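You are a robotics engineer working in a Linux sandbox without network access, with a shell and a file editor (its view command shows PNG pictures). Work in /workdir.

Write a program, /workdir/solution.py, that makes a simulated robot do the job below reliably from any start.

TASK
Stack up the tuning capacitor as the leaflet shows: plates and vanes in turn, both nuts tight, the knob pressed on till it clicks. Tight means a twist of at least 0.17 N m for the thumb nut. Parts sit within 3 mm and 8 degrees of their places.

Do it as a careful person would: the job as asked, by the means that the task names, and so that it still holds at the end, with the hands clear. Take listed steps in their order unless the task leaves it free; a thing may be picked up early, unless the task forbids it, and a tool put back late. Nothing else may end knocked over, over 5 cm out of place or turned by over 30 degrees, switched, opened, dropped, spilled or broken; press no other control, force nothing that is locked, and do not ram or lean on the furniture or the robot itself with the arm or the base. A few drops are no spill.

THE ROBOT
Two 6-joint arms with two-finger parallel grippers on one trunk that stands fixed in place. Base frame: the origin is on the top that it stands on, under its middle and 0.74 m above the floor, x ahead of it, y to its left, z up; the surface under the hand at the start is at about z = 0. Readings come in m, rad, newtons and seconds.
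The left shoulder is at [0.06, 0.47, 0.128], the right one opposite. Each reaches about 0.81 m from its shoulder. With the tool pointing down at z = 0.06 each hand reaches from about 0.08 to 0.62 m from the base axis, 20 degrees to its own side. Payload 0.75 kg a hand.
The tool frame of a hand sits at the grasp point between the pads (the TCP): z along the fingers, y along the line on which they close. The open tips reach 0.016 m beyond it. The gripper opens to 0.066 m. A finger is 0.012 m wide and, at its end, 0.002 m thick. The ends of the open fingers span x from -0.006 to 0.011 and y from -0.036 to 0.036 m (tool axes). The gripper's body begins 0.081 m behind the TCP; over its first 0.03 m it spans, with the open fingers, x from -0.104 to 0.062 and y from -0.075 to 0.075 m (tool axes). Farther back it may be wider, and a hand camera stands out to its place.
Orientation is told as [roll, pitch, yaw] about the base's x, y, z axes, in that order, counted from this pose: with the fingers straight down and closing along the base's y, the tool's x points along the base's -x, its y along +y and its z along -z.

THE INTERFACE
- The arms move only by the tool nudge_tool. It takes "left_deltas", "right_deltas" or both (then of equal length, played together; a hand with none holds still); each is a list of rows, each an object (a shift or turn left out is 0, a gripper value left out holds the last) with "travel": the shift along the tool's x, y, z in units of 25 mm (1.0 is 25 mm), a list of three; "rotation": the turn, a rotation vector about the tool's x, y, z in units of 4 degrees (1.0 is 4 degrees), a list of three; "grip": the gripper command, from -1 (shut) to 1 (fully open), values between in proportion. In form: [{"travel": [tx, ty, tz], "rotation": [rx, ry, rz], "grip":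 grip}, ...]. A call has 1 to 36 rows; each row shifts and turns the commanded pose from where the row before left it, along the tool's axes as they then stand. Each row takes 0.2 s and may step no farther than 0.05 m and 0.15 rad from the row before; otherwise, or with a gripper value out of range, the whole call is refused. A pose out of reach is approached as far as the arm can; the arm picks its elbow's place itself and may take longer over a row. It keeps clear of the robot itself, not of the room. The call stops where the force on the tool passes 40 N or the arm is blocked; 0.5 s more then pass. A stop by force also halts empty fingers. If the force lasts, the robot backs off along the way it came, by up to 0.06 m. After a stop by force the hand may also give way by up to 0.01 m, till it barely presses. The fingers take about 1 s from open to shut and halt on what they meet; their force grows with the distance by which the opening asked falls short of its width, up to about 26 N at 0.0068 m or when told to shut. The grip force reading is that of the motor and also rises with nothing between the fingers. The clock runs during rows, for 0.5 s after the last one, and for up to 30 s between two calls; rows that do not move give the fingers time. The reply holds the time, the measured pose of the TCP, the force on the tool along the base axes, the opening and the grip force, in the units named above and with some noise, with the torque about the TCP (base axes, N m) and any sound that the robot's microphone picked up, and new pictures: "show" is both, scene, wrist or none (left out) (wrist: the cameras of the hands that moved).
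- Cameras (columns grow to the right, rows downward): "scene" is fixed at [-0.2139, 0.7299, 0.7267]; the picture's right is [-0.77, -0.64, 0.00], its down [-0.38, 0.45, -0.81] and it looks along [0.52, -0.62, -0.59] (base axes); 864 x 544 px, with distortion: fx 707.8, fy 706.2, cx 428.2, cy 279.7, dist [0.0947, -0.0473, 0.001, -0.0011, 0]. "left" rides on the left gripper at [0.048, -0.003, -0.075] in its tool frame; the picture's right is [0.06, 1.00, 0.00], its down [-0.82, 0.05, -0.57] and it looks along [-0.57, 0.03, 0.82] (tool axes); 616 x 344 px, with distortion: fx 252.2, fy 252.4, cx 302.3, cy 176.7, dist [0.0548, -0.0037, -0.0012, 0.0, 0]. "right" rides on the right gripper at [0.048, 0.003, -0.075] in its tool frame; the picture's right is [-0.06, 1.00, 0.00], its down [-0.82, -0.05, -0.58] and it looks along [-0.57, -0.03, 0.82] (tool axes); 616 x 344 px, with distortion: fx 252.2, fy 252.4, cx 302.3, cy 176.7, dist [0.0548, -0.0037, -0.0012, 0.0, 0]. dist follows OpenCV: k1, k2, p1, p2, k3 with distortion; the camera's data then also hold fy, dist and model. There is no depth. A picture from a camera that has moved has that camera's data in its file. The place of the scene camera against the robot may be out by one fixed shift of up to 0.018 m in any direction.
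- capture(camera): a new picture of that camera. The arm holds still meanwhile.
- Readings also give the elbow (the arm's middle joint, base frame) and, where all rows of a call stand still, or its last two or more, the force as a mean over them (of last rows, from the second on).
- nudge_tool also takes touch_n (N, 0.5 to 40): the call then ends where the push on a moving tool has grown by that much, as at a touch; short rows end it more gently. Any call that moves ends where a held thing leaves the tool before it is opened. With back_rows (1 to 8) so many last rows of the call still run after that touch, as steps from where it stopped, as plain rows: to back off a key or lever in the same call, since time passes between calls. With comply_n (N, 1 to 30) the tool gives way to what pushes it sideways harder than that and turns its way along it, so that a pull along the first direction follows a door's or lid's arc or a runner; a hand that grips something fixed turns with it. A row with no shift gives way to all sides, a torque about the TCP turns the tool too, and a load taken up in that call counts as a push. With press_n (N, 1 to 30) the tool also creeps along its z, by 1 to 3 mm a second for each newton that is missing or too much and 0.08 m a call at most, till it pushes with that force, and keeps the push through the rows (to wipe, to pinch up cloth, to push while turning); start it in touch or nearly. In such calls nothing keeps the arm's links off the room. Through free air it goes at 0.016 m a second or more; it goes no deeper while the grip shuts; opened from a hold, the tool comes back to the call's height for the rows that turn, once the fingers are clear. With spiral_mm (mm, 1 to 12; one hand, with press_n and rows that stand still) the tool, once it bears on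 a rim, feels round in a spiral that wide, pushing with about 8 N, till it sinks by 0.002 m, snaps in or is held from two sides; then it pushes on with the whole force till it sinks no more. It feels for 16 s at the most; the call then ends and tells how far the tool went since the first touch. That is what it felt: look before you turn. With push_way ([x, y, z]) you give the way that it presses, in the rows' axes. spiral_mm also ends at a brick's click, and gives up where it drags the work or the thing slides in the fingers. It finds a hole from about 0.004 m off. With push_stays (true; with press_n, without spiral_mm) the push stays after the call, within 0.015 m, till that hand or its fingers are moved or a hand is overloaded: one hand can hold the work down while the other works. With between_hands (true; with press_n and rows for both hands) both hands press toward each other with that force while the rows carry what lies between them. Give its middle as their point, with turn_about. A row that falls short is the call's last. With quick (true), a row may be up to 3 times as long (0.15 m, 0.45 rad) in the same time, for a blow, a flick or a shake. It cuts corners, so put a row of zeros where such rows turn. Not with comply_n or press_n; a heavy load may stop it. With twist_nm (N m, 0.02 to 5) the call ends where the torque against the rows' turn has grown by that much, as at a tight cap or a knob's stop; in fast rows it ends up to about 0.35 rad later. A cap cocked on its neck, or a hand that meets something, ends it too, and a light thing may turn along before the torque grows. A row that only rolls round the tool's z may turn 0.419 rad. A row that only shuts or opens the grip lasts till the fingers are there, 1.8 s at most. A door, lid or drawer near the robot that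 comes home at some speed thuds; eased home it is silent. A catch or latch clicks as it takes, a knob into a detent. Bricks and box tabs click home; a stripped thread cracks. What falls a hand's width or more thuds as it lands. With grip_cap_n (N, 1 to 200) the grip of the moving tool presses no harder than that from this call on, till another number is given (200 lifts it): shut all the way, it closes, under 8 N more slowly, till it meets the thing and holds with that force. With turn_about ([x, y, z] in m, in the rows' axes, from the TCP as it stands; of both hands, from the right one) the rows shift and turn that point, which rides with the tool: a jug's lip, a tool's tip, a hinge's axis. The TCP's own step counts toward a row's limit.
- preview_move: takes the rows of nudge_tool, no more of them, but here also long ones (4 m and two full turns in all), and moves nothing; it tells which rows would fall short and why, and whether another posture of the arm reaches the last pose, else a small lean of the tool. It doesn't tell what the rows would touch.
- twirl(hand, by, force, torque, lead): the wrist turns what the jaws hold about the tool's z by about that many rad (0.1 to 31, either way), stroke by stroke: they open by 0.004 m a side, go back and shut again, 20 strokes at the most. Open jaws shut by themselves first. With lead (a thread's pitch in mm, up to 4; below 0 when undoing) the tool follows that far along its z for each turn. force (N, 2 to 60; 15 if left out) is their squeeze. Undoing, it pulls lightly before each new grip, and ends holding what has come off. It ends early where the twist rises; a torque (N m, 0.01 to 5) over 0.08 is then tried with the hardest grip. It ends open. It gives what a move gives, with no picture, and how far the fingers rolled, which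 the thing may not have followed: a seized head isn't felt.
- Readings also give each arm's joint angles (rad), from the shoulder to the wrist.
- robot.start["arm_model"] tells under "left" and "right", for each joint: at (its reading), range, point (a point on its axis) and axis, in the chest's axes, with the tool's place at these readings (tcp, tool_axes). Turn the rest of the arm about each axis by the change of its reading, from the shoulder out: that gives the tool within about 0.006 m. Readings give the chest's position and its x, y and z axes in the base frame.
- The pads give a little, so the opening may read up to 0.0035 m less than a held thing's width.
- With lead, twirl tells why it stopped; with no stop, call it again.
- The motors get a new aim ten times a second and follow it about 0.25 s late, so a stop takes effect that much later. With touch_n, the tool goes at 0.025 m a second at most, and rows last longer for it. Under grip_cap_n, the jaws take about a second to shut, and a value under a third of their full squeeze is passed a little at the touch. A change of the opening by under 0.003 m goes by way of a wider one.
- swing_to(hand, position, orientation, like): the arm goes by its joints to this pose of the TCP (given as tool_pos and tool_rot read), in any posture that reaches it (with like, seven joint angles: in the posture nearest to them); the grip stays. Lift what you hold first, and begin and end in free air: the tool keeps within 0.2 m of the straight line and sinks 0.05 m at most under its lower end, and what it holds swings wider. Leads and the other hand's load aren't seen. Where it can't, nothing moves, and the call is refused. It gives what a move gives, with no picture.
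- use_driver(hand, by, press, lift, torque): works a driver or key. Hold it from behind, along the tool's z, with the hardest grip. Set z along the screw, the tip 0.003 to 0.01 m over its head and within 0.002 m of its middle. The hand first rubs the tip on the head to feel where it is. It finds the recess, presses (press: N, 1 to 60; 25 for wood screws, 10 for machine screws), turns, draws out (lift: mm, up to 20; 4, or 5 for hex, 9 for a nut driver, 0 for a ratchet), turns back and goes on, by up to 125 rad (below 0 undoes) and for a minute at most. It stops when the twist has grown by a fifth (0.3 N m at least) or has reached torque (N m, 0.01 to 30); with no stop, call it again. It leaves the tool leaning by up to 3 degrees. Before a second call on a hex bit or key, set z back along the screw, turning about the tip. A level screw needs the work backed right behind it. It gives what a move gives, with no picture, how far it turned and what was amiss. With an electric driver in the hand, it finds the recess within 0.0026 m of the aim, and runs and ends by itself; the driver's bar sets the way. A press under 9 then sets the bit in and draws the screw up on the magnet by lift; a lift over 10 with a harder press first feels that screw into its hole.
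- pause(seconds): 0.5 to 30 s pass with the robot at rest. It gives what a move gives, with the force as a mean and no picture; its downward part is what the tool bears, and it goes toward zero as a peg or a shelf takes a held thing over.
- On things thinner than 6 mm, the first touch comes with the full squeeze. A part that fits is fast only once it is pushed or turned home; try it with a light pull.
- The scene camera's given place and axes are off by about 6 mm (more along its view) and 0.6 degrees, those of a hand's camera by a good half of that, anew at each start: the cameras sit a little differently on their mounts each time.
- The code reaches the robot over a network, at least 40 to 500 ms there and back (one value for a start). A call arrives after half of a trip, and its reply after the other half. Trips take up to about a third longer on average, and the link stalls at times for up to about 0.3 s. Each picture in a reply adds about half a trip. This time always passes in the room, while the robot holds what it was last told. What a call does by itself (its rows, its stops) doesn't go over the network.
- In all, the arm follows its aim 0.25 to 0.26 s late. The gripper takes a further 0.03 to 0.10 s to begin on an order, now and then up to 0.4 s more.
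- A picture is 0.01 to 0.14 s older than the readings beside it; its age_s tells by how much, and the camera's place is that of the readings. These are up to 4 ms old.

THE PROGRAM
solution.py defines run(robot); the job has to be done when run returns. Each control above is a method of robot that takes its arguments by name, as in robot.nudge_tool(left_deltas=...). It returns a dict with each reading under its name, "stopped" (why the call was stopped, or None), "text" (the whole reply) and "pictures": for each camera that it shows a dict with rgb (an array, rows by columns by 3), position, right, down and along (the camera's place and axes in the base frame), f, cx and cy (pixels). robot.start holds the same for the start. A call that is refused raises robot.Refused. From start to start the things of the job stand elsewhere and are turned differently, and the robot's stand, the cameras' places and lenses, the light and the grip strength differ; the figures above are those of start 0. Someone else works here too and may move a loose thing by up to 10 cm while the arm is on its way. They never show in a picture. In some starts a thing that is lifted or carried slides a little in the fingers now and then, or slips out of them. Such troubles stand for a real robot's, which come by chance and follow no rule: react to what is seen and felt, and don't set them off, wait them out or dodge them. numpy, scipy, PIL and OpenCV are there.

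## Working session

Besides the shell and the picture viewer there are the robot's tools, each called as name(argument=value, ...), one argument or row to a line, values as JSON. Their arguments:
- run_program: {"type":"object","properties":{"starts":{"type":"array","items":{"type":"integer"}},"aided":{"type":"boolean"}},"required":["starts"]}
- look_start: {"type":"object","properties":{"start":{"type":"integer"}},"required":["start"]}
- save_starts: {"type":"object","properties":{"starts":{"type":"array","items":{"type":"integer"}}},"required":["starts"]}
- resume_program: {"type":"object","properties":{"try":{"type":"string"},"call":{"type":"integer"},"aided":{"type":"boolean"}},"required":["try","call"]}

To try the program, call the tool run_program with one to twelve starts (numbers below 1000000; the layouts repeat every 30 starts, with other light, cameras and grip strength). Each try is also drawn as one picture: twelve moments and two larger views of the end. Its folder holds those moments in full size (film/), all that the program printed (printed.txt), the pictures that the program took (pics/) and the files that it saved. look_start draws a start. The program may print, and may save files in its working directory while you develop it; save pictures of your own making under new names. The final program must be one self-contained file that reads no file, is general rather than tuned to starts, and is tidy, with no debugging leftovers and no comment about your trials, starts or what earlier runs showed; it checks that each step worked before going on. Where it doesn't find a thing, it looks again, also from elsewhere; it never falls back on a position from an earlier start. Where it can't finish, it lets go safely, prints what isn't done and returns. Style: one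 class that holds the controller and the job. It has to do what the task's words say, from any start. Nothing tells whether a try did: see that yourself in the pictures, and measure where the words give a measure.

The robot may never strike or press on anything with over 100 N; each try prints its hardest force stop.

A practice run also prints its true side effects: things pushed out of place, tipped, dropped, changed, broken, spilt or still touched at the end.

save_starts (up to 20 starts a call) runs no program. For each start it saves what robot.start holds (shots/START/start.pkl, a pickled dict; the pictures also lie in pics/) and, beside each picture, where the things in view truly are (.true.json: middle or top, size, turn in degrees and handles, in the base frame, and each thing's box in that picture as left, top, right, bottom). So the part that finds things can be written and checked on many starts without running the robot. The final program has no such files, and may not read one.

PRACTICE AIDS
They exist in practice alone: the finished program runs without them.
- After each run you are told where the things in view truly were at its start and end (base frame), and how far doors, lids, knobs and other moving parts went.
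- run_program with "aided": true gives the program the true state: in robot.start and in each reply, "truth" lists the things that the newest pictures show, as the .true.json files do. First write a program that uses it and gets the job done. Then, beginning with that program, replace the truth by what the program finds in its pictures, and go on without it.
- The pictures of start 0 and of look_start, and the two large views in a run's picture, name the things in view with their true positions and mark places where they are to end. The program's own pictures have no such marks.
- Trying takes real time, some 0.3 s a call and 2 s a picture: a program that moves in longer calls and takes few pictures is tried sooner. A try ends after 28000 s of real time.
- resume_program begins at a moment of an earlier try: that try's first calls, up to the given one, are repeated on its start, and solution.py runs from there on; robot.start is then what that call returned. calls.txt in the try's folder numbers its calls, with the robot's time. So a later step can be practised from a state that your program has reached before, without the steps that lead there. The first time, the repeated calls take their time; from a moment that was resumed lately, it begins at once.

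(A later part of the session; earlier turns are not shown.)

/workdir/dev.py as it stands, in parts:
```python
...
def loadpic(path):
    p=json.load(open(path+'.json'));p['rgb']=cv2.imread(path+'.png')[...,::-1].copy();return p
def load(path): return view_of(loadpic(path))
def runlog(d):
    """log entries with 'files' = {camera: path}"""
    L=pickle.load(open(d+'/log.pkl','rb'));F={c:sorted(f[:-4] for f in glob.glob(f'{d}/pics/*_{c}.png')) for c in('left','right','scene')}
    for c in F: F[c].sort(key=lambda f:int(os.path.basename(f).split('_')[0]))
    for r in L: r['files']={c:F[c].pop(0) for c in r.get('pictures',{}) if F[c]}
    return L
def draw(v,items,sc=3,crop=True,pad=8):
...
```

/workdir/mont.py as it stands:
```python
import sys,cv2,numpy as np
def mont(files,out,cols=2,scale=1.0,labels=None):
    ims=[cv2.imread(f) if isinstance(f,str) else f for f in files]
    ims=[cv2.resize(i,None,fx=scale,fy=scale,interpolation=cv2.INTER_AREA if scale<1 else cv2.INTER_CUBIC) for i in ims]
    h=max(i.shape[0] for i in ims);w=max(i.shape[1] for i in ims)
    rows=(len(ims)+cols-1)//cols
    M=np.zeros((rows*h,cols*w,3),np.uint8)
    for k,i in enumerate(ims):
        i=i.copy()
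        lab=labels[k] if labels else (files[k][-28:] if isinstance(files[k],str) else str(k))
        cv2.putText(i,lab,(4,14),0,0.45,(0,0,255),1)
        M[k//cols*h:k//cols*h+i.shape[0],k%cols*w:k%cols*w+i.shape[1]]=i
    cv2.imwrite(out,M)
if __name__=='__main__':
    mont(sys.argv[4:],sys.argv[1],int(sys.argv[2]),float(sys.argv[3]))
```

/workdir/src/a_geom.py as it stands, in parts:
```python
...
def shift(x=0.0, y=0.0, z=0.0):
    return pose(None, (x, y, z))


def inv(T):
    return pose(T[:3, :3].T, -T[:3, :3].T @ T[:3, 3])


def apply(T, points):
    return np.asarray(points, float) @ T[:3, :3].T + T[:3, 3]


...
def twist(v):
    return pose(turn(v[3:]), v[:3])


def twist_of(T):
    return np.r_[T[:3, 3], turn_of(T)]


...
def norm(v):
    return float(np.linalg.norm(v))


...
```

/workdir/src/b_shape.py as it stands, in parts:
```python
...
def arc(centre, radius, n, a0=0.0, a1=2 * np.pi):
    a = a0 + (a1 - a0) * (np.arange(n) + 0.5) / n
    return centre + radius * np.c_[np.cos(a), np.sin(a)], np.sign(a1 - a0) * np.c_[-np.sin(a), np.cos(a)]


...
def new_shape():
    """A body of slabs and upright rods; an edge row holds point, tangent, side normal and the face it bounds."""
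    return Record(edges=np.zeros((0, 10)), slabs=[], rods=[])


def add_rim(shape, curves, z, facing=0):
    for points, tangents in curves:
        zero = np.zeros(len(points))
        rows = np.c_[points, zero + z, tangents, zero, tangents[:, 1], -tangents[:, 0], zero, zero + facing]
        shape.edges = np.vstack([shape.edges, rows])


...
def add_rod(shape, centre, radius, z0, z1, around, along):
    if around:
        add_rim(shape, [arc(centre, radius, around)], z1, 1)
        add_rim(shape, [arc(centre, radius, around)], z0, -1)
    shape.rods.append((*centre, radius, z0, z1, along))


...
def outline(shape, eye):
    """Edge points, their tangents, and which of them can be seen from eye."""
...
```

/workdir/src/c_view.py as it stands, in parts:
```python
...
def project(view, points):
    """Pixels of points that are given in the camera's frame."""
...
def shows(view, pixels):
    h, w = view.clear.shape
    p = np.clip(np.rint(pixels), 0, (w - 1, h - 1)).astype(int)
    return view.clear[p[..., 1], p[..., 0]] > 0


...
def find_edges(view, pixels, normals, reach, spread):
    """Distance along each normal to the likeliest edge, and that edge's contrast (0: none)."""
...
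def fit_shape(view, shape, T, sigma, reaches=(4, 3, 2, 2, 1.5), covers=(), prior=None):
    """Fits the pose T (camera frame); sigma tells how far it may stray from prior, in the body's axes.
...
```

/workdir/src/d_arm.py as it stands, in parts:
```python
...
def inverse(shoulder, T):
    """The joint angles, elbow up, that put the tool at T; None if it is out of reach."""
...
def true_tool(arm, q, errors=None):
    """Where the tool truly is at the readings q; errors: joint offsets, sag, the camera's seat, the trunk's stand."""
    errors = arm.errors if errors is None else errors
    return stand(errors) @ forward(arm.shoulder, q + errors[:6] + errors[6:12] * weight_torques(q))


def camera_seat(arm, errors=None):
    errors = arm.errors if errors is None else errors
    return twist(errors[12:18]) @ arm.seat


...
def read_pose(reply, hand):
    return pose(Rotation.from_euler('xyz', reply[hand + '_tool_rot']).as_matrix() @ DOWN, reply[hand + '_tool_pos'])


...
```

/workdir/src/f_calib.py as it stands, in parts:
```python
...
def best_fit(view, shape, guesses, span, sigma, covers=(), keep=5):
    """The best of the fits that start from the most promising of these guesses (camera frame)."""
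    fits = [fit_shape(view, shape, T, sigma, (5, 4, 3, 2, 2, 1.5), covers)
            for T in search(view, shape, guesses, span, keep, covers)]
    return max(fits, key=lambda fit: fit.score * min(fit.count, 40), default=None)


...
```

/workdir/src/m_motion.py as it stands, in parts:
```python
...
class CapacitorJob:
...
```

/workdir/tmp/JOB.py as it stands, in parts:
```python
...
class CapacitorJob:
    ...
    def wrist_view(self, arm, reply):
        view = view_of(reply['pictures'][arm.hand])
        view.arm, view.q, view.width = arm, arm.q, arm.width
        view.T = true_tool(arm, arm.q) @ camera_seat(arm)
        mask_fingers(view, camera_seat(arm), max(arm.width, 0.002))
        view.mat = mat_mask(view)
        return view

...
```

```bash
cd /workdir && grep -v -E "locate|^[0-9]+ [0-9]+s (base|fingers) " runs/012_start9/trace.txt | cut -c1-230 | head -120
```

```text
16 48s map 0.77 -0.66 [0.6460 0.0080 0.0000 0.0000 0.0000 -0.0550]
24 101s calibrated right [-0.0 -0.3 0.3 0.5 1.4 -2.1] [-2.3 -1.5 8.8] [0.2 -0.0 -0.0 -0.0 -0.0 1.6]
33 155s calibrated left [0.2 -0.7 0.3 -2.2 -0.4 -1.2] [-3.7 0.7 4.8] [0.2 -0.0 -0.0 -0.0 -0.0 1.6]
33 155s map 0.74 -0.64 [0.6300 0.0000 0.0000 0.0000 0.0000 -0.0100]
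33 155s ((plate [0.2990 0.3504 0.0160] 0) (plate [0.3756 0.4481 0.0050] 6) (plate [0.4497 0.2257 0.0150] 5) (plate [0.1934 0.3300 0.0000] 0) (end plate [0.1940 0.1975 0.0000] 0) (vane [0.2738 -0.2687 0.0090] 0) (vane [0.4580 -0.34
33 155s ===== 0 plate 0
33 155s grasp left 2 0.0000 1.15 0.0000
35 166s grasp left 2 0.0100 0.34 0.51
38 174s settle 2 [0.1224 0.0813 0.8206]
39 177s at grasp [-0.0182 0.0577 -0.0528] [0.4 -0.2 -1.4 -1.4 10.8 1.0] (-4.10 0.50 17.10)
40 179s shut 0.0444 0.0443
41 182s load (0.83 241 [-1.4 1.0 -0.3 4.9 13.0 -22.2])
43 187s load (0.78 241 [0.5 -0.2 0.3 -23.6 -2.2 1.1])
43 187s below (0.88 218 [-0.6 0.2 -0.0 -1.1 2.6 0.9])
46 195s settle 3 [-0.4030 -0.7267 0.1008 -0.2562 -0.7285 0.1927]
46 195s over [-1.2 0.3 7.1 -1.2 0.1 6.1]
47 197s load (0.82 240 [-0.1 -0.1 1.4 0.4 26.2 2.6])
47 197s plunged [0.5 0.1 -8.2 0.5 0.0 -9.3] 0.0262 (-0.70 0.10 1.20)
48 201s lowered -0.0020 [-0.4 -0.4 1.6 -0.4 -0.2 1.8] (0.10 0.10 11.20)
51 207s below (0.85 543 [-0.2 0.3 -0.0 -0.3 0.9 1.0])
51 207s SEAT plate 0.74 254 [-0.7 -0.1 -0.0 -15.9 5.5 3.7] (0.74 0.74 0.71 0.57 0.55 0.47 0.41 0.35 0.34 0.32 0.32 0.25 0.20 0.20 0.12 0.13 0.12 0.12 0.15 0.14 0.14 0.13 0.10 0.0700 0.0600)
51 207s TRUTH ((notched (0.17 -0.0440 0.0290) 90.00 0))
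51 207s ===== 1 vane 0
51 207s grasp right 6 0.13 0.63 0.0000
53 214s grasp right 6 0.16 0.50 1.08
55 220s settle 1 [-1.2 -1.2 -1.3]
56 222s at grasp [0.0478 0.0242 0.3585] [0.3 -0.4 2.2 5.1 2.8 -0.1] (1.00 0.10 8.00)
57 224s shut 0.0509 0.0519
58 227s load (0.90 145 [0.3 0.9 3.0 3.8 -0.9 57.9])
60 235s load (0.82 145 [-0.2 -0.3 0.5 -6.4 5.7 -0.0])
60 235s below (0.80 232 [0.0 0.7 0.2 0.4 1.4 0.7])
65 248s settle 5 [0.9304 0.8906 0.9829]
65 248s over [1.2 -1.0 6.8]
66 250s load (0.82 145 [0.0 0.0 -0.0 -0.1 -1.8 0.2])
66 250s plunged [-0.5 1.3 -12.9] 0.0018 (-0.40 -2.20 -0.30)
67 252s lowered 0.0372 [0.2 -0.0 36.5] (0.70 1.00 0.30)
68 255s lowered -0.0020 [0.5 -0.1 1.0] (-1.40 -1.00 10.30)
71 260s below (0.77 400 [0.2 0.5 -0.2 -3.0 -0.1 -0.5])
71 260s SEAT vane 0.73 166 [0.4 -0.1 0.7 -15.8 14.2 -2.3] (0.73 0.73 0.72 0.47 0.46 0.45 0.43 0.37 0.36 0.29 0.29 0.27 0.28 0.28 0.26 0.22 0.22 0.20 0.19 0.17 0.14 0.10 0.12 0.0800 0.0700 0.12 0.13 0.10)
71 260s TRUTH ((notched (0.17 -0.0440 0.0290) 89.00 0) (brass v (0.20 -0.0300 0.0290) 89.00 0))
71 260s ===== 2 plate 0
71 260s grasp left 2 0.0000 0.48 0.0000
73 268s grasp left 2 0.19 0.61 3.18
75 274s settle 1 [-1.5 0.5 2.3]
76 277s at grasp [0.2438 -0.0116 0.2384] [2.3 -0.7 -0.4 0.5 3.6 -1.1] (-1.80 1.40 11.00)
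77 278s shut 0.0441 0.0443
78 281s load (0.78 239 [-0.8 -0.8 2.8 -42.1 -4.2 12.6])
80 288s load (0.78 239 [0.4 -0.0 0.3 -2.6 -1.8 -3.2])
80 288s below (0.85 183 [-0.7 0.1 0.2 -4.7 4.1 2.3])
83 296s settle 3 [0.5096 -0.5378 -0.3264 0.1370 -0.5309 -0.2772]
83 296s over [-1.0 -0.7 6.7 -1.0 -0.3 5.6]
84 298s load (0.78 239 [0.0 0.0 0.0 0.6 -2.6 -0.1])
84 298s plunged [0.7 0.0 -12.5 0.7 -0.3 -10.6] 0.0027 (-1.50 -0.80 1.20)
85 301s lowered -0.0020 [-0.4 -0.6 2.7 -0.4 -0.6 2.7] (-0.50 1.10 5.60)
88 307s below (0.83 404 [-0.7 0.5 0.2 -0.7 4.2 -0.4])
88 307s SEAT plate 0.79 255 [-0.3 -0.1 0.7 -13.2 -8.0 1.9] (0.79 0.79 0.70 0.52 0.42 0.36 0.28 0.22 0.20 0.19 0.16 0.14 0.12 0.11 0.13 0.15 0.10 0.11 0.0900 0.0900 0.0900)
88 307s TRUTH ((brass v (0.20 -0.0300 0.0290) 89.00 0) (notched (0.17 -0.0440 0.0410) 89.00 0))
88 307s ===== 3 vane 0
88 307s grasp right 8 0.0000 0.56 0.0000
90 314s grasp right 8 0.0400 0.45 1.49
92 320s settle 1 [-1.5 0.3 -0.3]
93 322s at grasp [0.0088 0.1150 0.5388] [-0.9 -1.2 1.2 3.3 1.1 -0.6] (0.80 -0.40 1.20)
94 324s shut 0.0513 0.0519
95 327s load (0.82 124 [-0.3 -0.8 3.9 -29.8 32.0 5.9])
97 332s load (0.84 123 [0.0 0.3 -0.6 8.3 -6.5 3.5])
97 332s below (0.81 135 [0.2 0.6 -0.1 -1.5 -3.1 -0.4])
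98 335s settle 1 [-0.5 -0.3 -1.2]
98 335s over [-0.0 0.4 4.6]
99 337s load (0.81 124 [0.0 -0.0 0.1 -4.1 1.2 0.5])
99 337s plunged [-1.4 2.0 -11.7] 0.0043 (1.60 -0.20 1.40)
100 340s lowered 0.0252 [0.4 0.7 24.1] (0.30 -0.30 0.40)
101 342s lowered -0.0020 [0.4 0.9 1.8] (-1.20 -3.40 8.50)
104 347s below (0.78 270 [0.2 0.5 0.2 3.7 -1.4 1.8])
104 347s SEAT vane 0.75 130 [0.4 0.2 0.1 17.7 -1.3 0.0] (0.75 0.75 0.74 0.45 0.40 0.39 0.38 0.28 0.26 0.29 0.22 0.27 0.22 0.20 0.20 0.14 0.14 0.14 0.13 0.19 0.17 0.16 0.13 0.16)
104 347s TRUTH ((notched (0.17 -0.0440 0.0410) 89.00 0) (brass v (0.19 -0.0300 0.0410) 89.00 0))
104 347s ===== 4 plate 0
104 347s grasp left 2 0.0000 0.20 0.0000
106 354s grasp left 2 0.14 0.24 5.36
109 363s settle 2 [-0.1 1.2 0.5]
110 365s at grasp [-0.1002 -0.1277 0.2394] [1.0 2.3 -1.9 0.3 -1.3 -4.8] (-1.90 1.90 7.90)
111 367s shut 0.0443 0.0443
112 370s load (0.79 239 [-0.3 -0.0 1.0 -3.3 -5.2 -0.1])
114 375s load (0.79 240 [0.1 -0.1 0.1 -10.9 -0.9 -0.6])
114 375s below (0.85 153 [-0.2 0.2 0.1 -4.4 3.6 2.3])
118 385s settle 4 [0.7261 0.2858 0.2434 0.5149 0.2954 0.6878]
118 385s over [-0.1 -0.9 7.3 -0.2 -0.6 6.6]
119 388s load (0.78 240 [-0.2 -0.0 2.3 5.0 55.3 2.0])
119 388s plunged [-0.3 -0.2 -5.6 -0.4 -0.2 -9.5] 0.0555 (-0.40 -1.10 2.40)
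120 390s lowered -0.0020 [-1.2 -0.4 0.4 -1.2 -0.5 0.6] (0.0000 -0.40 6.20)
123 396s below (0.82 363 [-0.4 0.2 -0.2 -0.5 2.2 1.0])
123 396s SEAT plate 0.77 254 [-0.6 -0.1 0.1 -3.1 4.0 -7.3] (0.77 0.77 0.71 0.45 0.45 0.33 0.28 0.20 0.20 0.17 0.18 0.17 0.12 0.12 0.11 0.0700 0.0800)
123 396s TRUTH ((brass v (0.20 -0.0300 0.0410) 87.00 0) (notched (0.17 -0.0440 0.0530) 89.00 0))
123 396s ===== 5 vane 0
123 396s grasp right 7 0.13 0.83 0.0000
125 405s grasp right 7 0.16 0.58 0.98
127 411s settle 1 [-1.0 1.2 1.3]
128 413s at grasp [-0.1128 -0.1371 0.4264] [-1.0 -1.8 -0.2 2.4 5.5 -0.9] (1.00 -0.40 1.10)
129 415s shut 0.0511 0.0519
130 418s load (0.80 130 [0.5 1.1 -0.5 -13.1 -41.0 3.2])
132 426s load (0.86 130 [-0.1 -0.2 0.3 13.0 16.6 -6.8])
132 426s below (0.83 106 [0.1 -1.2 0.2 -7.5 -1.8 -0.3])
134 431s settle 2 [-0.4039 -0.8753 -0.5602]
134 431s over [-0.6 0.3 5.3]
135 433s load (0.87 130 [-0.0 -0.0 0.0 -0.5 1.3 0.2])
135 433s plunged [-1.7 0.8 -11.0] 0.0014 (-0.60 -1.70 -0.10)
136 436s lowered 0.0132 [-0.5 0.0 12.7] (0.30 0.30 0.40)
137 437s lowered -0.0020 [-0.3948 -0.0631 -0.2465] (-0.70 0.80 6.90)
140 443s below (0.77 241 [-0.0 -0.5 0.0 1.9 -0.2 1.3])
140 443s SEAT vane 0.80 146 [-0.3 0.3 1.0 3.7 23.1 1.7] (0.78 0.80 0.80 0.41 0.42 0.30 0.27 0.28 0.25 0.14 0.11 0.14 0.14 0.15 0.12 0.14 0.14 0.14 0.11 0.10)
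140 443s TRUTH ((notched (0.17 -0.0440 0.0530) 89.00 0) (brass v (0.19 -0.0300 0.0530) 89.00 0))
140 443s ===== 6 plate 0
140 443s grasp left 2 0.0000 0.72 0.0000
142 451s grasp left 2 0.0200 0.32 0.49
144 457s settle 1 [-1.2 0.1 1.2]
145 459s at grasp [0.0652 0.1485 -0.0755] [-0.6 0.6 -1.0 3.8 -6.3 -2.7] (-2.90 5.90 20.40)
146 461s shut 0.0442 0.0443
147 464s load (0.81 240 [0.4 -1.0 -0.5 -5.2 5.1 20.3])
149 472s load (0.78 240 [0.2 -0.0 0.1 -6.8 -0.4 0.5])
149 472s below (0.84 139 [-0.7 0.1 0.2 -4.1 5.6 0.8])
153 482s settle 4 [0.9 -0.4 2.1 0.8 -0.4 2.3]
```

```bash
cd /workdir && sed -n '/===== 8/,$p' runs/012_start9/trace.txt | cut -c1-330 | head -130
```

```text
183 557s ===== 8 end plate 0
183 557s grasp left 2 0.0000 0.79 0.0000
185 565s locate end plate (0.89 170 [0.1802 0.1980 0.0044] 0.28)
185 565s grasp left 2 0.0100 0.33 0.28
186 568s locate end plate (0.87 170 [0.1800 0.1978 0.0048] 0.34)
188 573s settle 2 [1.0 1.3 -0.1]
189 576s at grasp [-0.0697 -0.0737 0.2643] [-1.1 -1.1 -0.8 1.2 -1.7 -3.4] (-2.20 0.70 10.40)
190 577s shut 0.0539 0.0540
191 580s load (0.88 158 [0.7 -0.2 -0.2 1.5 0.7 7.6])
193 589s load (0.91 158 [0.1 -0.1 -0.0 -3.6 -0.9 1.6])
193 589s below (0.90 80 [-0.5 0.1 -0.1 -6.7 2.8 1.3])
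197 599s settle 4 [1.1 0.3 -2.5 0.6 0.3 -2.5]
197 599s over [-0.1 -1.2 4.3 -0.1 -0.8 3.2]
198 602s load (0.86 158 [0.0 0.0 0.2 0.9 6.7 -0.3])
198 602s plunged [0.5 0.3 -11.4 0.5 0.1 -10.7] 0.0068 (0.40 -4.30 0.20)
199 603s lowered -0.0020 [-0.3335 -0.7962 0.7953 -0.3336 -0.6126 0.7389] (-0.30 -1.30 3.10)
202 608s below (0.73 268 [-0.6 0.2 -0.4 1.4 5.7 -1.2])
202 608s SEAT end plate 0.83 170 [-0.1 0.1 1.0 -4.2 -0.0 4.4] (0.83 0.83 0.69 0.43 0.38 0.33 0.33 0.38 0.37)
202 608s TRUTH ((brass v (0.19 -0.0300 0.0650) 89.00 0) (ceramic (0.18 -0.0440 0.0750) 89.00 0))
202 608s ===== 9 collar 0
202 608s grasp left 4 0.0000 0.12 0.0000
203 612s locate collar (0.92 80 [0.3585 -0.0006 0.0039] 1.33)
203 612s grasp left 6 0.0300 0.10 1.33
204 615s locate collar (0.90 79 [0.3587 -0.0006 0.0046] 1.76)
207 622s settle 3 [0.5982 0.1146 -0.1965]
208 625s at grasp [0.0304 0.1236 0.7852] [-0.2 0.6 -0.2 -4.1 5.8 1.3] (1.90 -3.70 7.20)
209 626s shut 0.0172 0.0180
210 629s load (0.86 52 [-0.0 0.2 -1.1 62.5 48.0 2.2])
212 634s load (0.88 50 [0.0 -0.1 -0.2 -11.9 14.1 -0.1])
212 634s below (0.91 66 [-0.7 0.4 1.0 1.9 3.9 -3.3])
214 639s settle 2 [0.4748 -0.1895 0.9172]
214 639s over [0.7 -0.1 7.0]
215 641s load (0.89 50 [-0.0 0.0 0.0 1.8 -2.5 0.1])
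215 641s plunged [1.5 -1.0 -8.3] 0.0030 (-0.80 -0.20 1.50)
216 643s lowered -0.0020 [2.0 -1.3 -2.2] (1.10 -1.00 2.50)
219 648s below (0.83 107 [-0.5 0.6 1.0 3.9 3.3 -2.3])
219 648s SEAT collar 0.82 80 [-0.6 0.2 0.1 -10.9 10.0 0.0] (0.82 0.82 0.56 0.42 0.43 0.29 0.25 0.20 0.11 0.10)
219 648s TRUTH ((ceramic (0.18 -0.0440 0.0750) 89.00 0) (red col (0.19 -0.0440 0.0840) 6.00 0))
219 648s ===== 10 thumb nut 0
219 648s grasp left 2 0.0000 4.09 0.0000
220 652s locate thumb nut (0.86 71 [0.4484 0.0643 0.0035] 13.24)
220 652s grasp left 7 0.44 0.96 10.17
221 656s locate thumb nut (0.80 79 [0.4484 0.0664 0.0063] 1.03)
221 656s grasp left 7 0.25 0.96 4.69
222 659s locate thumb nut (0.80 79 [0.4489 0.0673 0.0052] 2.34)
222 659s grasp left 9 0.17 0.95 1.43
223 662s locate thumb nut (0.87 80 [0.4482 0.0686 0.0048] 2.92)
223 662s grasp left 8 0.0900 4.29 3.29
223 662s ===== 10 thumb nut 1
223 662s grasp right 0 0.0000 0.75 0.0000
225 670s locate thumb nut (0.78 68 [0.1721 -0.3928 -0.0019] 16.56)
225 670s grasp right 10 1.00 5.63 2.12
226 673s locate thumb nut (0.84 54 [0.1713 -0.3920 -0.0018] 11.34)
226 673s grasp right 9 1.09 5.43 5.78
227 676s locate thumb nut (0.71 63 [0.1703 -0.3935 0.0045] 12.56)
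229 681s settle 2 [0.1 1.2 -0.3]
230 683s STOPPED stopped in row 6 (right hand): the force on the tool passed its limit at 44 N (the readings are from after the stop); the commanded pose is now the measured one
230 683s at grasp [-0.7 -0.5 3.0] [-1.2 0.8 -4.8 4.2 3.1 -3.1] (-0.40 0.20 5.80)
231 685s shut 0.0235 0.0250
232 688s load (0.79 51 [-2.8 -1.4 -0.6 -78.3 152.5 3.1])
232 688s put down thumb nut [0.1670 -0.2225 0.0211]
237 698s ===== 10 thumb nut 2
237 698s grasp right 9 0.0000 0.0800 0.0000
238 700s locate thumb nut (0.86 72 [0.1665 -0.2237 0.0002] 15.57)
238 700s grasp right 11 0.41 0.53 15.57
239 702s locate thumb nut (0.88 80 [0.1654 -0.2237 0.0038] 1.76)
239 702s grasp right 11 0.0200 0.10 0.77
240 706s locate thumb nut (0.78 79 [0.1649 -0.2255 0.0060] 2.60)
243 713s settle 3 [0.1209 0.2298 -0.3173]
244 715s at grasp [-0.2130 -0.3220 0.6098] [-0.9 0.1 -1.3 0.3 -0.4 -0.1] (-0.40 -3.40 17.90)
245 717s shut 0.0238 0.0250
246 720s load (0.78 51 [-0.2 -1.4 0.3 2.4 -26.6 -0.6])
248 723s load (0.84 49 [-0.3 0.1 0.2 11.9 16.6 40.1])
248 723s below (0.73 166 [0.4 -0.3 0.6 -3.3 -2.7 1.1])
255 740s settle 7 [0.2263 0.1531 -0.3339]
255 740s over [0.4 0.7 5.6]
256 743s load (0.83 51 [-0.5 -0.8 1.6 -20.7 23.1 38.1])
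256 743s plunged [-2.1 -2.0 -1.8] 0.0311 (-0.80 -4.40 6.00)
257 764s TEXT t: 763.7 | stops so far: 1, the hardest at 44 N | fingers rolled: 2.443 | strokes: 2 | stopped: the grip shut on nothing
257 764s STOPPED the grip shut on nothing
257 764s twirled 6.30 -3.83 [1.3 0.2 1.7 0.0 1.2 1.4] 0.0055 (-1.10 -2.60 4.80)
258 0s (((0.45 0.0710 0.0070) 86.00 0) ((-0.0110 -0.0870 0.0070) 150.00 180))
261 769s below (0.74 167 [-0.3 -1.0 0.3 -6.2 1.4 -1.6])
261 769s SEAT thumb nut 0.25 78 [0.0 0.2 -1.9 -5.8 2.5 -0.0] (0.25 0.0800 0.0200 0.0200 0.0500 0.10)
261 769s TRUTH ((ceramic (0.18 -0.0440 0.0750) 89.00 1) (red col (0.19 -0.0440 0.0840) 6.00 1))
261 769s ===== 11 thumb nut 0
261 769s grasp left 4 0.0900 0.44 3.29
264 778s locate thumb nut (0.84 79 [0.4477 0.0651 0.0048] 1.51)
264 778s grasp left 4 0.0700 0.15 2.74
265 781s locate thumb nut (0.75 78 [0.4478 0.0657 0.0073] 2.72)
268 790s settle 3 [-0.4614 -0.7576 0.1338]
269 792s at grasp [-0.0122 -0.0749 0.0676] [-1.7 0.2 -0.3 -4.3 -4.6 0.7] (-0.80 -0.90 0.90)
270 793s shut 0.0237 0.0250
271 796s load (0.84 51 [0.0 0.8 0.6 98.0 17.1 -77.9])
271 796s put down thumb nut [0.3741 0.1058 0.0196]
275 804s ===== 11 thumb nut 1
275 804s grasp left 4 0.0000 0.0700 0.0000
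276 806s locate thumb nut (0.82 74 [0.3750 0.1029 0.0014] 13.22)
276 806s grasp left 6 0.35 0.44 13.22
277 809s locate thumb nut (0.83 79 [0.3747 0.1043 0.0082] 1.49)
277 809s grasp left 5 0.16 0.22 6.11
278 812s locate thumb nut (0.76 79 [0.3742 0.1051 0.0093] 0.34)
282 822s settle 4 [0.1406 -0.4325 0.6984]
283 824s at grasp [-0.1 0.5 1.2] [-0.3 1.6 -1.8 -3.8 -0.2 -0.3] (-0.20 1.00 12.00)
284 826s shut 0.0238 0.0250
285 828s load (0.84 51 [-0.5 1.6 0.4 153.8 42.7 5.2])
285 828s put down thumb nut [0.3597 0.1065 0.0199]
289 836s ===== 11 thumb nut 2
289 836s grasp left 5 0.0000 0.0700 0.0000
290 838s locate thumb nut (0.85 68 [0.3589 0.1023 0.0014] 17.94)
290 838s grasp left 6 0.47 0.60 17.94
291 841s locate thumb nut (0.79 80 [0.3592 0.1032 0.0070] 2.51)
291 841s grasp left 6 0.18 0.24 6.87
292 844s locate thumb nut (0.76 79 [0.3584 0.1047 0.0090] 0.72)
293 847s settle 1 [-1.1 -0.3 2.5]
294 849s at grasp [-0.1068 0.3949 0.7977] [-0.3 1.4 -2.1 -7.1 9.4 0.7] (-0.20 0.40 4.10)
295 850s shut 0.0238 0.0250
296 853s load (0.82 50 [-0.4 0.6 0.9 83.1 70.4 7.6])
296 853s put down thumb nut [0.3590 0.1060 0.0194]
300 861s ===== 11 thumb nut 3
300 861s grasp left 6 0.0000 0.0300 0.0000
301 863s locate thumb nut (0.84 72 [0.3593 0.1017 0.0028] 11.69)
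301 863s grasp left 6 0.31 0.40 11.69
302 866s locate thumb nut (0.71 79 [0.3582 0.1034 0.0094] 0.40)
303 869s settle 1 [-0.3409 0.4766 -0.8847]
304 871s at grasp [-0.6 1.0 5.0] [-1.3 1.1 -2.2 -8.7 6.2 0.1] (-0.60 1.10 5.90)
305 872s shut 0.0238 0.0250
306 875s load (0.80 52 [-1.2 1.9 -0.6 187.4 96.1 11.0])
306 875s put down thumb nut [0.3442 0.1071 0.0209]
310 883s ===== 11 thumb nut 4
```

```bash
cd /workdir && cat > tmp/v.py <<'E'
exec(open('dev.py').read())
def crop(f,c,r=45,sc=3):
    im=cv2.imread(f+'.png');im=cv2.copyMakeBorder(im,r,r,r,r,0);x,y=map(int,c);return cv2.resize(im[y:y+2*r,x:x+2*r],None,fx=sc,fy=sc,interpolation=cv2.INTER_CUBIC)
def pic(L,i): return list(L[i]['files'].values())[0]
E
python3 - <<'E'
exec(open('/workdir/tmp/v.py').read())
L=runlog('/workdir/runs/012_start9');ims=[];lab=[]
for i in (220,223,225,227,232,238,240,246,248,256,258,265,271,278,285,306):
    f=pic(L,i);T=[t for t in L[i]['truth'] if t['name']=='thumb nut'];t=min(T,key=lambda t:abs(t['box'][0]+t['box'][2]-616)+abs(t['box'][1]+t['box'][3]-250)) if T else None
    b=t['box'] if t else (300,130,316,150)
    ims.append(crop(f,((b[0]+b[2])/2,(b[1]+b[3])/2),50));lab.append(f"{i} {t and (t['tilt'],t['centre'][2])}")
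mont(ims,'/workdir/tmp/m1.png',4,1,lab)
E
```

```text
Traceback (most recent call last):
  File "<stdin>", line 4, in <module>
  File "<stdin>", line 4, in <lambda>
KeyError: 'box'
```

View /workdir/tmp/m1.png

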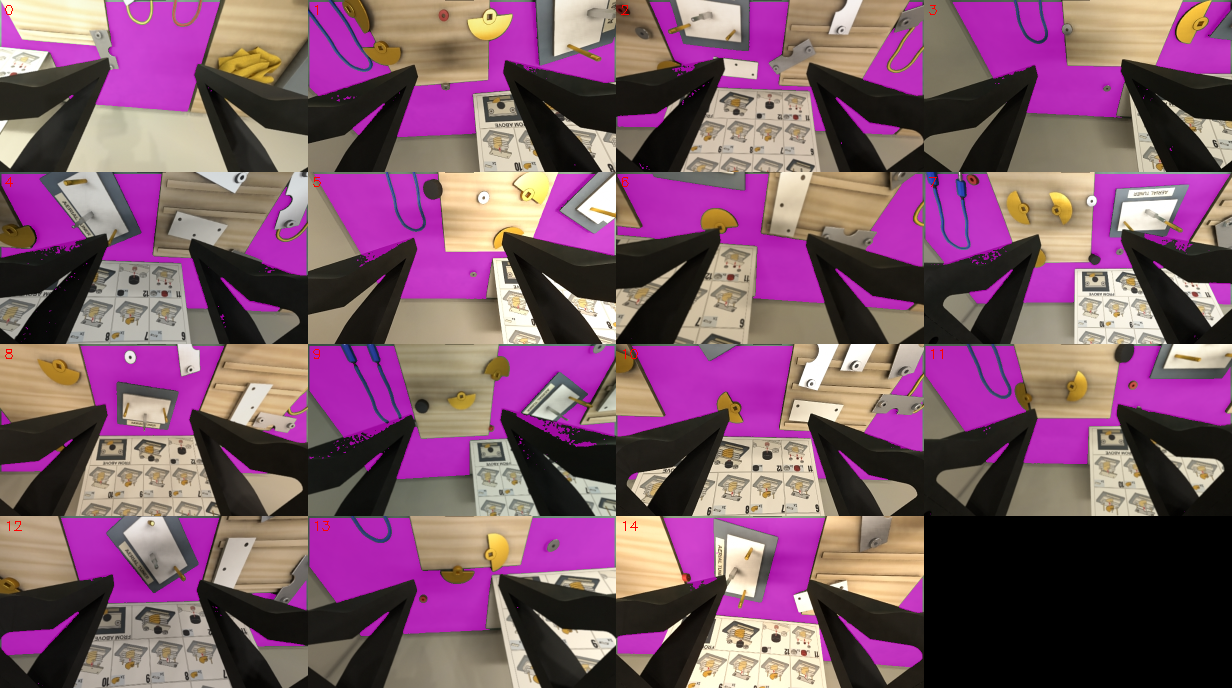

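```bash
cd /workdir && cat >> tmp/v.py <<'E'
def jobof(L):
    j=CapacitorJob.__new__(CapacitorJob);j.say=lambda *a:None;j.stack=[];j.parts=[];j.base=None
    j.arms=[Record(hand=h,shoulder=np.array([.06,.47*s,.128]),side=s,errors=np.zeros(21),load=None,seat=inv(read_pose(L[0],h))@load(L[0]['files'][h]).T) for h,s in(('left',1),('right',-1))]
    return j
def viewat(j,L,i,errors=None):
    r=L[i];h=list(r['files'])[0];a=j.arms[h=='right'];a.errors=(errors or r['state']['errors'])[h];k=i
    while h+'_tool_pos' not in L[k]: k-=1
    a.q=inverse(a.shoulder,read_pose(L[k],h));a.width=L[k][h+'_grip_width'];j.base=r['state']['base']
    return j.wrist_view(a,{'pictures':{h:loadpic(r['files'][h])}})
def nearest(v,r,name):
    T=[t for t in r['truth'] if t['name']==name]
    return min(T,key=lambda t:norm(t['centre']-v.T[:3,3])) if T else None
E
python3 - <<'E'
exec(open('/workdir/tmp/v.py').read())
L=runlog('/workdir/runs/012_start9');ims=[];lab=[];j=jobof(L)
for i in (220,223,225,227,232,238,240,246,248,256,258,265,271,278,285,306):
    v=viewat(j,L,i);t=nearest(v,L[i],'thumb nut');c=project(v,apply(inv(v.T),t['centre'])) if t and i!=258 else (308,130)
    ims.append(crop(pic(L,i),c,50));lab.append(f"{i} {t and (t['tilt'],t['centre'][2])}")
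mont(ims,'/workdir/tmp/m1.png',4,1,lab)
E
```

```text
(no output)
```

View /workdir/tmp/m1.png

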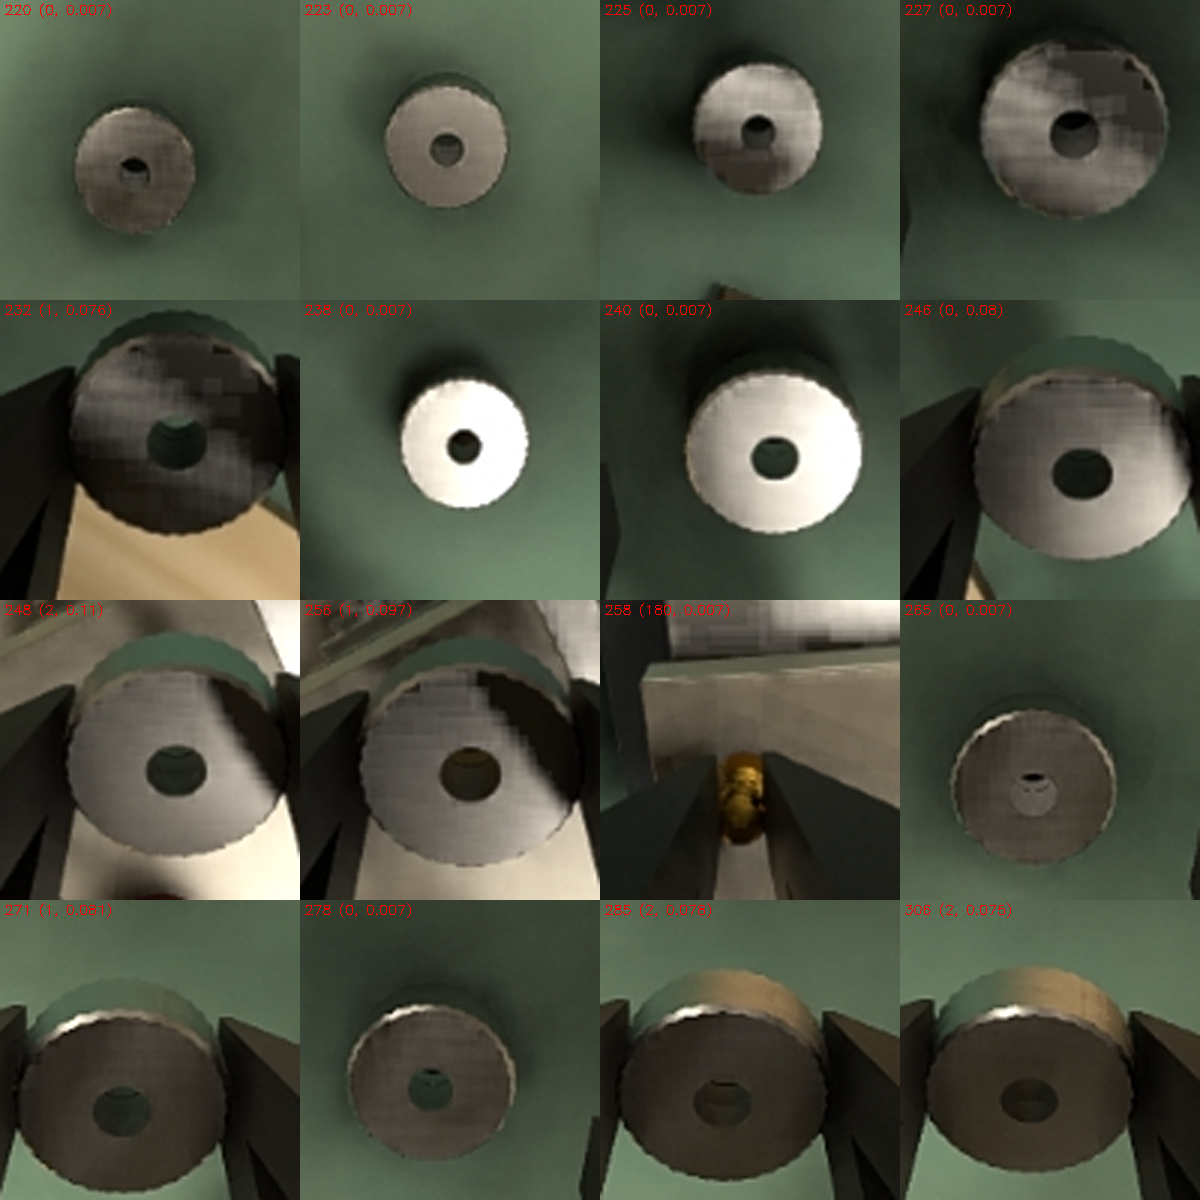

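```bash
cd /workdir && python3 - <<'E'
exec(open('/workdir/tmp/v.py').read());exec(open('exp/dbg.py').read())
C=pickle.load(open('tmp/cal.pkl','rb'));ims=[];lab=[]
for d,(S,marks,arms,P,W) in C.items():
    L=runlog(d);n={}
    for r in L:
        if r['tag'] in('thumb nut','fluted black knob') and r['files']:
            a=arms[r['hand']=='right'];q=inverse(a.shoulder,read_pose(r,a.hand));v=load(r['files'][a.hand]);T=true_tool(a,q)@camera_seat(a)
            t=r['target'];p=apply(inv(T),np.add(t['centre'],(W[:3,3]*0+marks[0][:3,3]-W[:3,3])+(0,0,-.0038)));k=str(t['centre']);n[k]=n.get(k,0)+1
            if (t['tilt']>20 or r['tag'][0]=='f') and n[k]>1: ims.append(crop(r['files'][a.hand],project(v,p),50));lab.append(f"{d[-2:]} {t['tilt']} {norm(p):.2f}")
print(len(ims));mont(ims[:16],'/workdir/tmp/m1.png',4,1,lab)
E
```

```text
3
```

View /workdir/tmp/m1.png

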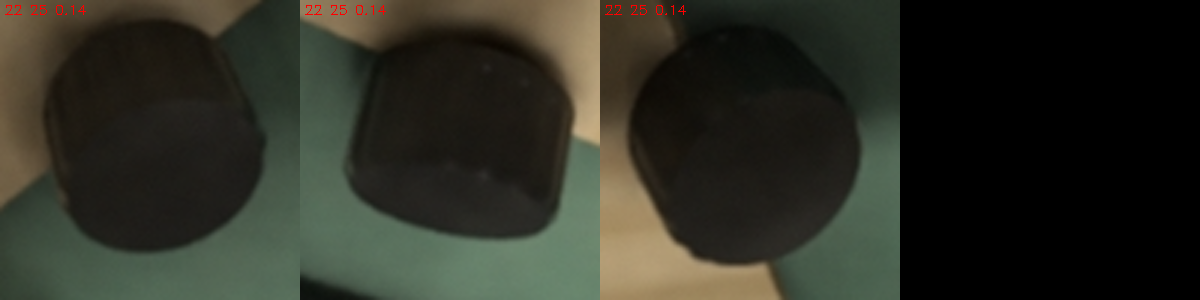

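```bash
cd /workdir && cat >> tmp/v.py <<'E'
def joint(V,Ts,make,par,free,sig,reaches=(3,2,2,1.5,1.5,1.5)):
    par=dict(par);Ts=list(Ts);T0=list(Ts)
    for reach in reaches:
        S=make(par);Sk=[make({**par,k:par[k]+.01}) for k in free];H=np.eye(len(free))*1.;g=np.zeros(len(free));R=[]
        for i,v in enumerate(V):
            Ts[i]=T=fit_shape(v,S,Ts[i],sig,(reach,),prior=T0[i]).T;eye=inv(T)[:3,3]
            P,tg,seen=outline(S,eye);pl=apply(T,P);uv=project(v,pl);seen&=shows(v,uv);al=project(v,pl+tg@T[:3,:3].T*1e-4)-uv;al/=np.linalg.norm(al,axis=1)[:,None]+1e-9
            P,uv,n=P[seen],uv[seen],np.c_[al[seen,1],-al[seen,0]];off,st=find_edges(v,uv,n,np.ceil(reach),.6*reach)
            J=((np.array([project(v,apply(T@twist(d),P)) for d in np.eye(6)*1e-5])-uv)*n).sum(2).T/1e-5
            K=((np.array([project(v,apply(T,outline(s,eye)[0][seen])) for s in Sk])-uv)*n).sum(2).T/.01
            w=np.minimum(st/15,1)/(1+(off/(.35*reach))**2)**2/.25;A=np.linalg.inv(J.T@(w[:,None]*J)+np.diag(1/np.square(sig)));B=K.T@(w[:,None]*J)
            pr=J.T@(w*off)-twist_of(inv(T0[i])@T)/np.square(sig)
            H+=K.T@(w[:,None]*K)-B@A@B.T;g+=K.T@(w*off)-B@A@pr;R.append(off[st>0])
        x=np.linalg.solve(H,g)*1.3
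        for k,d in zip(free,x): par[k]+=d
    sd=np.sqrt(np.diag(np.linalg.inv(H)))
    print(' '.join(f'{k}={par[k]:.2f}({s:.2f})' for k,s in zip(free,sd)),'mad',np.median(np.abs(np.concatenate(R))).round(3))
    return par,Ts
E
cat > tmp/n1.py <<'E'
exec(open('/workdir/tmp/v.py').read())
L=runlog('/workdir/runs/012_start9');j=jobof(L);V=[];Ts=[]
def make(p):
    s=new_shape();add_rod(s,(0,0),p['r'],p['z0'],p['z1'],0,4);add_rim(s,[arc((0,0),p['r'],40)],p['z0'],-1);add_rim(s,[arc((0,0),p['rt'],40)],13,1);add_rim(s,[arc((0,0),p['b'],16)],13);return s
par=dict(r=12.4,z0=3,z1=12,rt=12,b=3.1)
for i in (220,221,222,223,225,226,227,238,239,240,264,265,276,277,278,290,291,292,301,302,232,246,248,271,285,296,306):
    v=viewat(j,L,i);t=nearest(v,L[i],'thumb nut');T=inv(v.T)@shift(*np.subtract(t['centre'],(0,0,.007)))
    f=best_fit(v,make(par),[T],16,[.003,.003,.0005,.002,.002,.01]);V.append(v);Ts.append(f.T)
par,T2=joint(V,Ts,make,par,['r','z0','rt','b'],[.003,.003,.0005,.004,.004,.01],(4,3,3,2,2,2,1.5,1.5))
mont([draw(v,[(make(par),T)],4) for v,T in list(zip(V,T2))[3::2]],'tmp/m1.png',4)
L=runlog('/workdir/runs/012_start20');j=jobof(L);ims=[]
for i,r in enumerate(L):
    if r['files'] and i and i<60:
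        v=viewat(j,L,i,L[60]['state']['errors']);p=apply(inv(v.T),(.192,-.079,.011));c=project(v,p)
        if shows(v,c) and p[2]>0 and norm(p)<.33: ims.append(crop(pic(L,i),c,25,6))
mont([cv2.imread('tmp/m1.png'),np.hstack(ims[:4])],'tmp/m1.png',1,.8) if len(ims) else 0
E
python3 tmp/n1.py
```

```text
r=12.08(0.03) z0=3.11(0.13) rt=12.03(0.02) b=3.33(0.01) mad 0.278
```

View /workdir/tmp/m1.png

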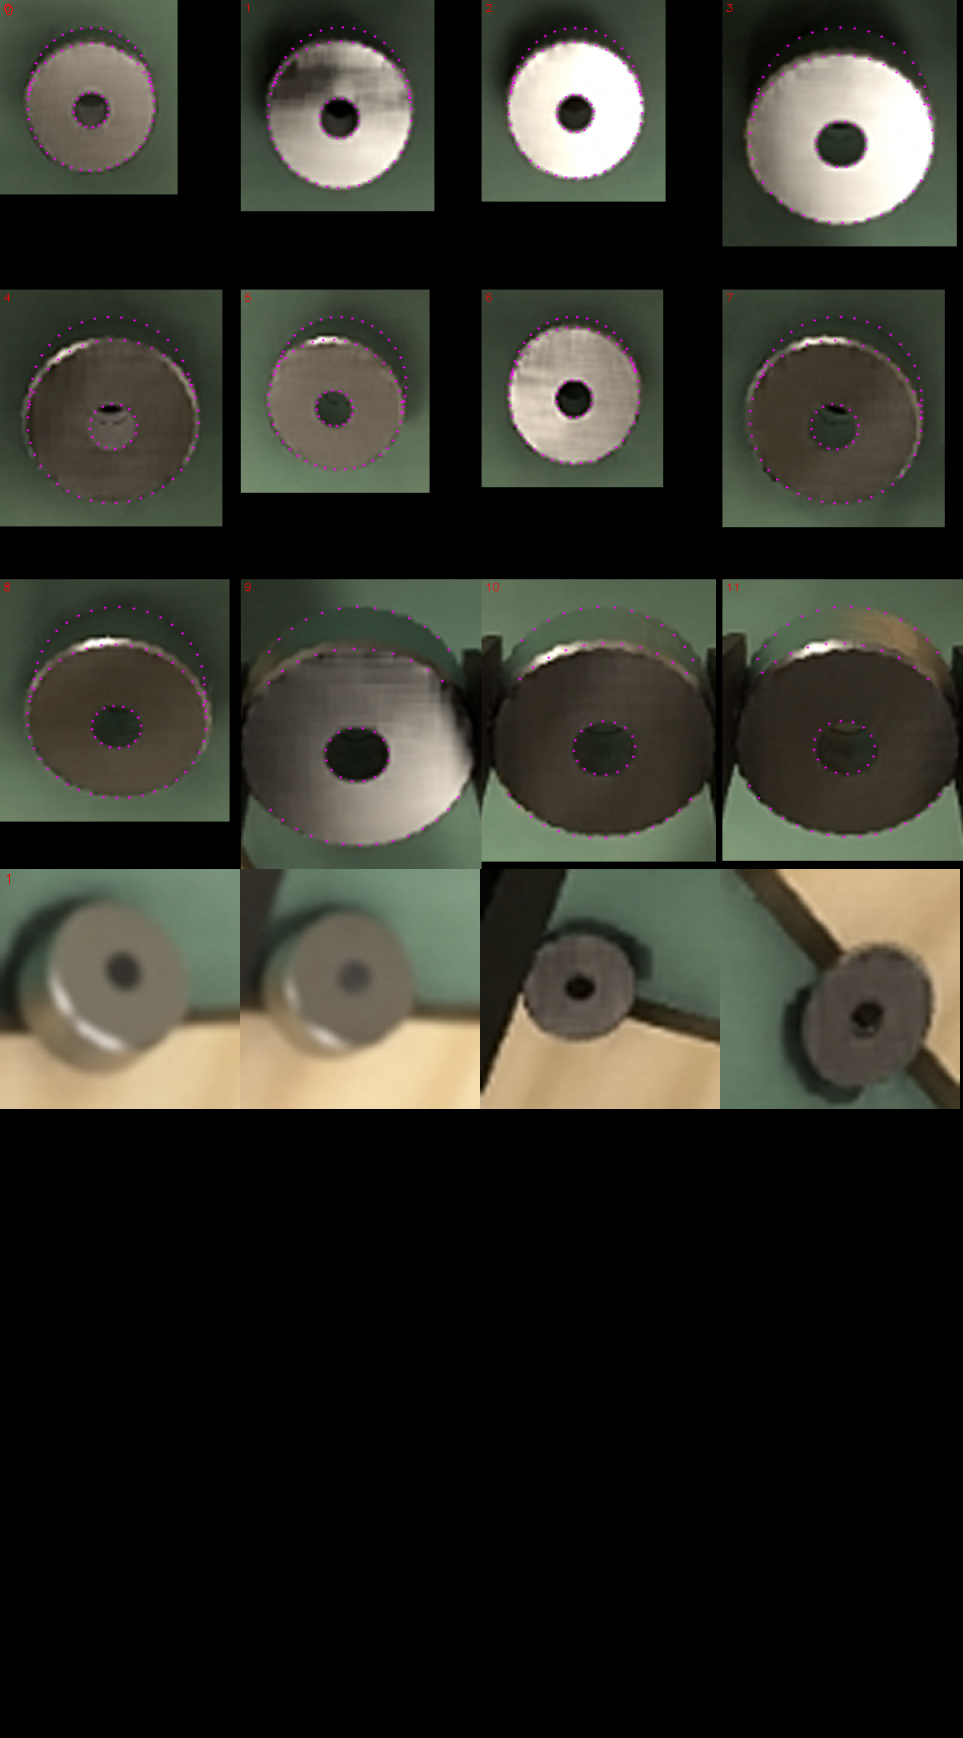

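```bash
cd /workdir && sed -n '/===== 8/,$p' runs/012_start20/trace.txt | cut -c1-200 | head -42; echo; sed -n '/===== 7/,$p' runs/012_start22/trace.txt | cut -c1-200 | head -24;  tail -12 runs/012_start22/trace.txt | cut -c1-200; sed -n 254,259p runs/012_start9/calls.txt | cut -c1-200
```

```text
174 512s ===== 8 end plate 0
174 512s grasp left 1 0.0000 0.59 0.0000
176 520s locate end plate (0.97 170 [0.3962 0.2802 0.0119] 0.17)
176 520s grasp left 1 0.0000 0.41 0.17
177 522s locate end plate (0.96 170 [0.3961 0.2806 0.0119] 0.0790)
178 525s settle 1 [-1.2 -1.4 -1.8]
179 527s at grasp [-0.0319 0.1995 0.0053] [1.0 -0.2 -7.4 7.5 8.6 6.4] (-7.40 3.00 19.20)
180 528s shut 0.0537 0.0540
181 531s load (0.88 158 [0.5 0.4 -6.4 33.8 -8.8 3.1])
183 536s load (0.92 158 [-0.1 -0.0 0.1 -3.8 2.2 -1.8])
183 536s below (0.89 160 [0.4 0.4 -0.1 0.6 -2.9 2.7])
186 543s STOPPED stopped in row 6 (left hand): the held thing left the tool; the commanded pose is now the measured one
186 543s over [-7.4 -8.1 15.1 -7.5 -6.1 12.4]
187 546s LOST end plate
187 546s ===== 8 end plate 1
190 0s Traceback (most recent call last):
  File "solution.py", line 1498, in run
    part=min(C,key=lambda p:len(p.tried)+tilt_of(p.T));arm=j.pick(part,step)
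ValueError: min() iterable argument is empty

190 0s real time 740.32 cpu 31.88 pictures 76

204 567s ===== 7 vane 0
204 567s grasp right 6 0.15 1.89 0.70
206 576s locate vane (0.86 143 [0.1240 -0.3485 0.0059] 0.65)
206 576s grasp right 6 0.15 1.44 0.70
207 578s locate vane (0.88 167 [0.1239 -0.3483 0.0060] 0.88)
219 602s settle 12 [4.1 3.0 5.4]
220 603s at grasp [-0.0330 -0.0039 -0.0320] [-2.9 -3.0 -27.3 17.6 -18.2 -10.3] (1.30 0.10 0.90)
221 605s shut 0.0002 0.0519
223 609s ===== 7 vane 1
223 609s grasp right 2 0.41 1.81 0.73
224 611s locate vane (0.88 156 [0.1242 -0.3484 0.0058] 0.80)
224 611s grasp right 2 0.41 1.58 0.75
225 614s locate vane (0.88 156 [0.1238 -0.3484 0.0059] 0.93)
237 639s settle 12 [10.0 6.9 10.8]
238 640s at grasp [-0.0383 -0.0192 -0.0224] [-9.6 -4.2 -32.5 14.5 -60.0 -20.4] (0.30 -0.20 1.50)
239 642s shut 0.0001 0.0519
241 646s ===== 7 vane 2
241 646s grasp right 4 2.28 3.25 0.77
242 648s locate vane (0.99 35 [0.1240 -0.3484 0.0073] 0.80)
242 648s grasp right 9 0.64 3.09 8.37
243 654s locate vane (0.90 154 [0.1241 -0.3494 0.0059] 1.03)
243 654s grasp right 9 0.64 2.72 8.38
244 659s locate vane (0.88 132 [0.1240 -0.3495 0.0053] 0.45)
256 684s settle 12 [8.2 1.5 12.5]
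257 685s at grasp [0.0015 -0.0904 0.0884] [-2.5 7.3 -34.3 -46.2 28.8 -6.2] (1.30 1.40 1.00)
258 687s shut 0.0001 0.0519
260 692s ===== 7 vane 3
260 692s grasp right 6 2.15 3.86 0.77
261 698s locate vane None
261 698s locate vane None
261 698s LOST vane
261 698s ===== 7 vane 4
263 0s grasp right 4 0.26 1.44 0.0000
264 704s locate vane None
264 704s LOST vane
265 707s real time 907.55 cpu 37.00 pictures 85
254 738.0 s nudge_tool
255 740.4 s nudge_tool
256 742.7 s nudge_tool
257 763.7 s twirl
258 764.0 s capture
259 765.8 s nudge_tool
```

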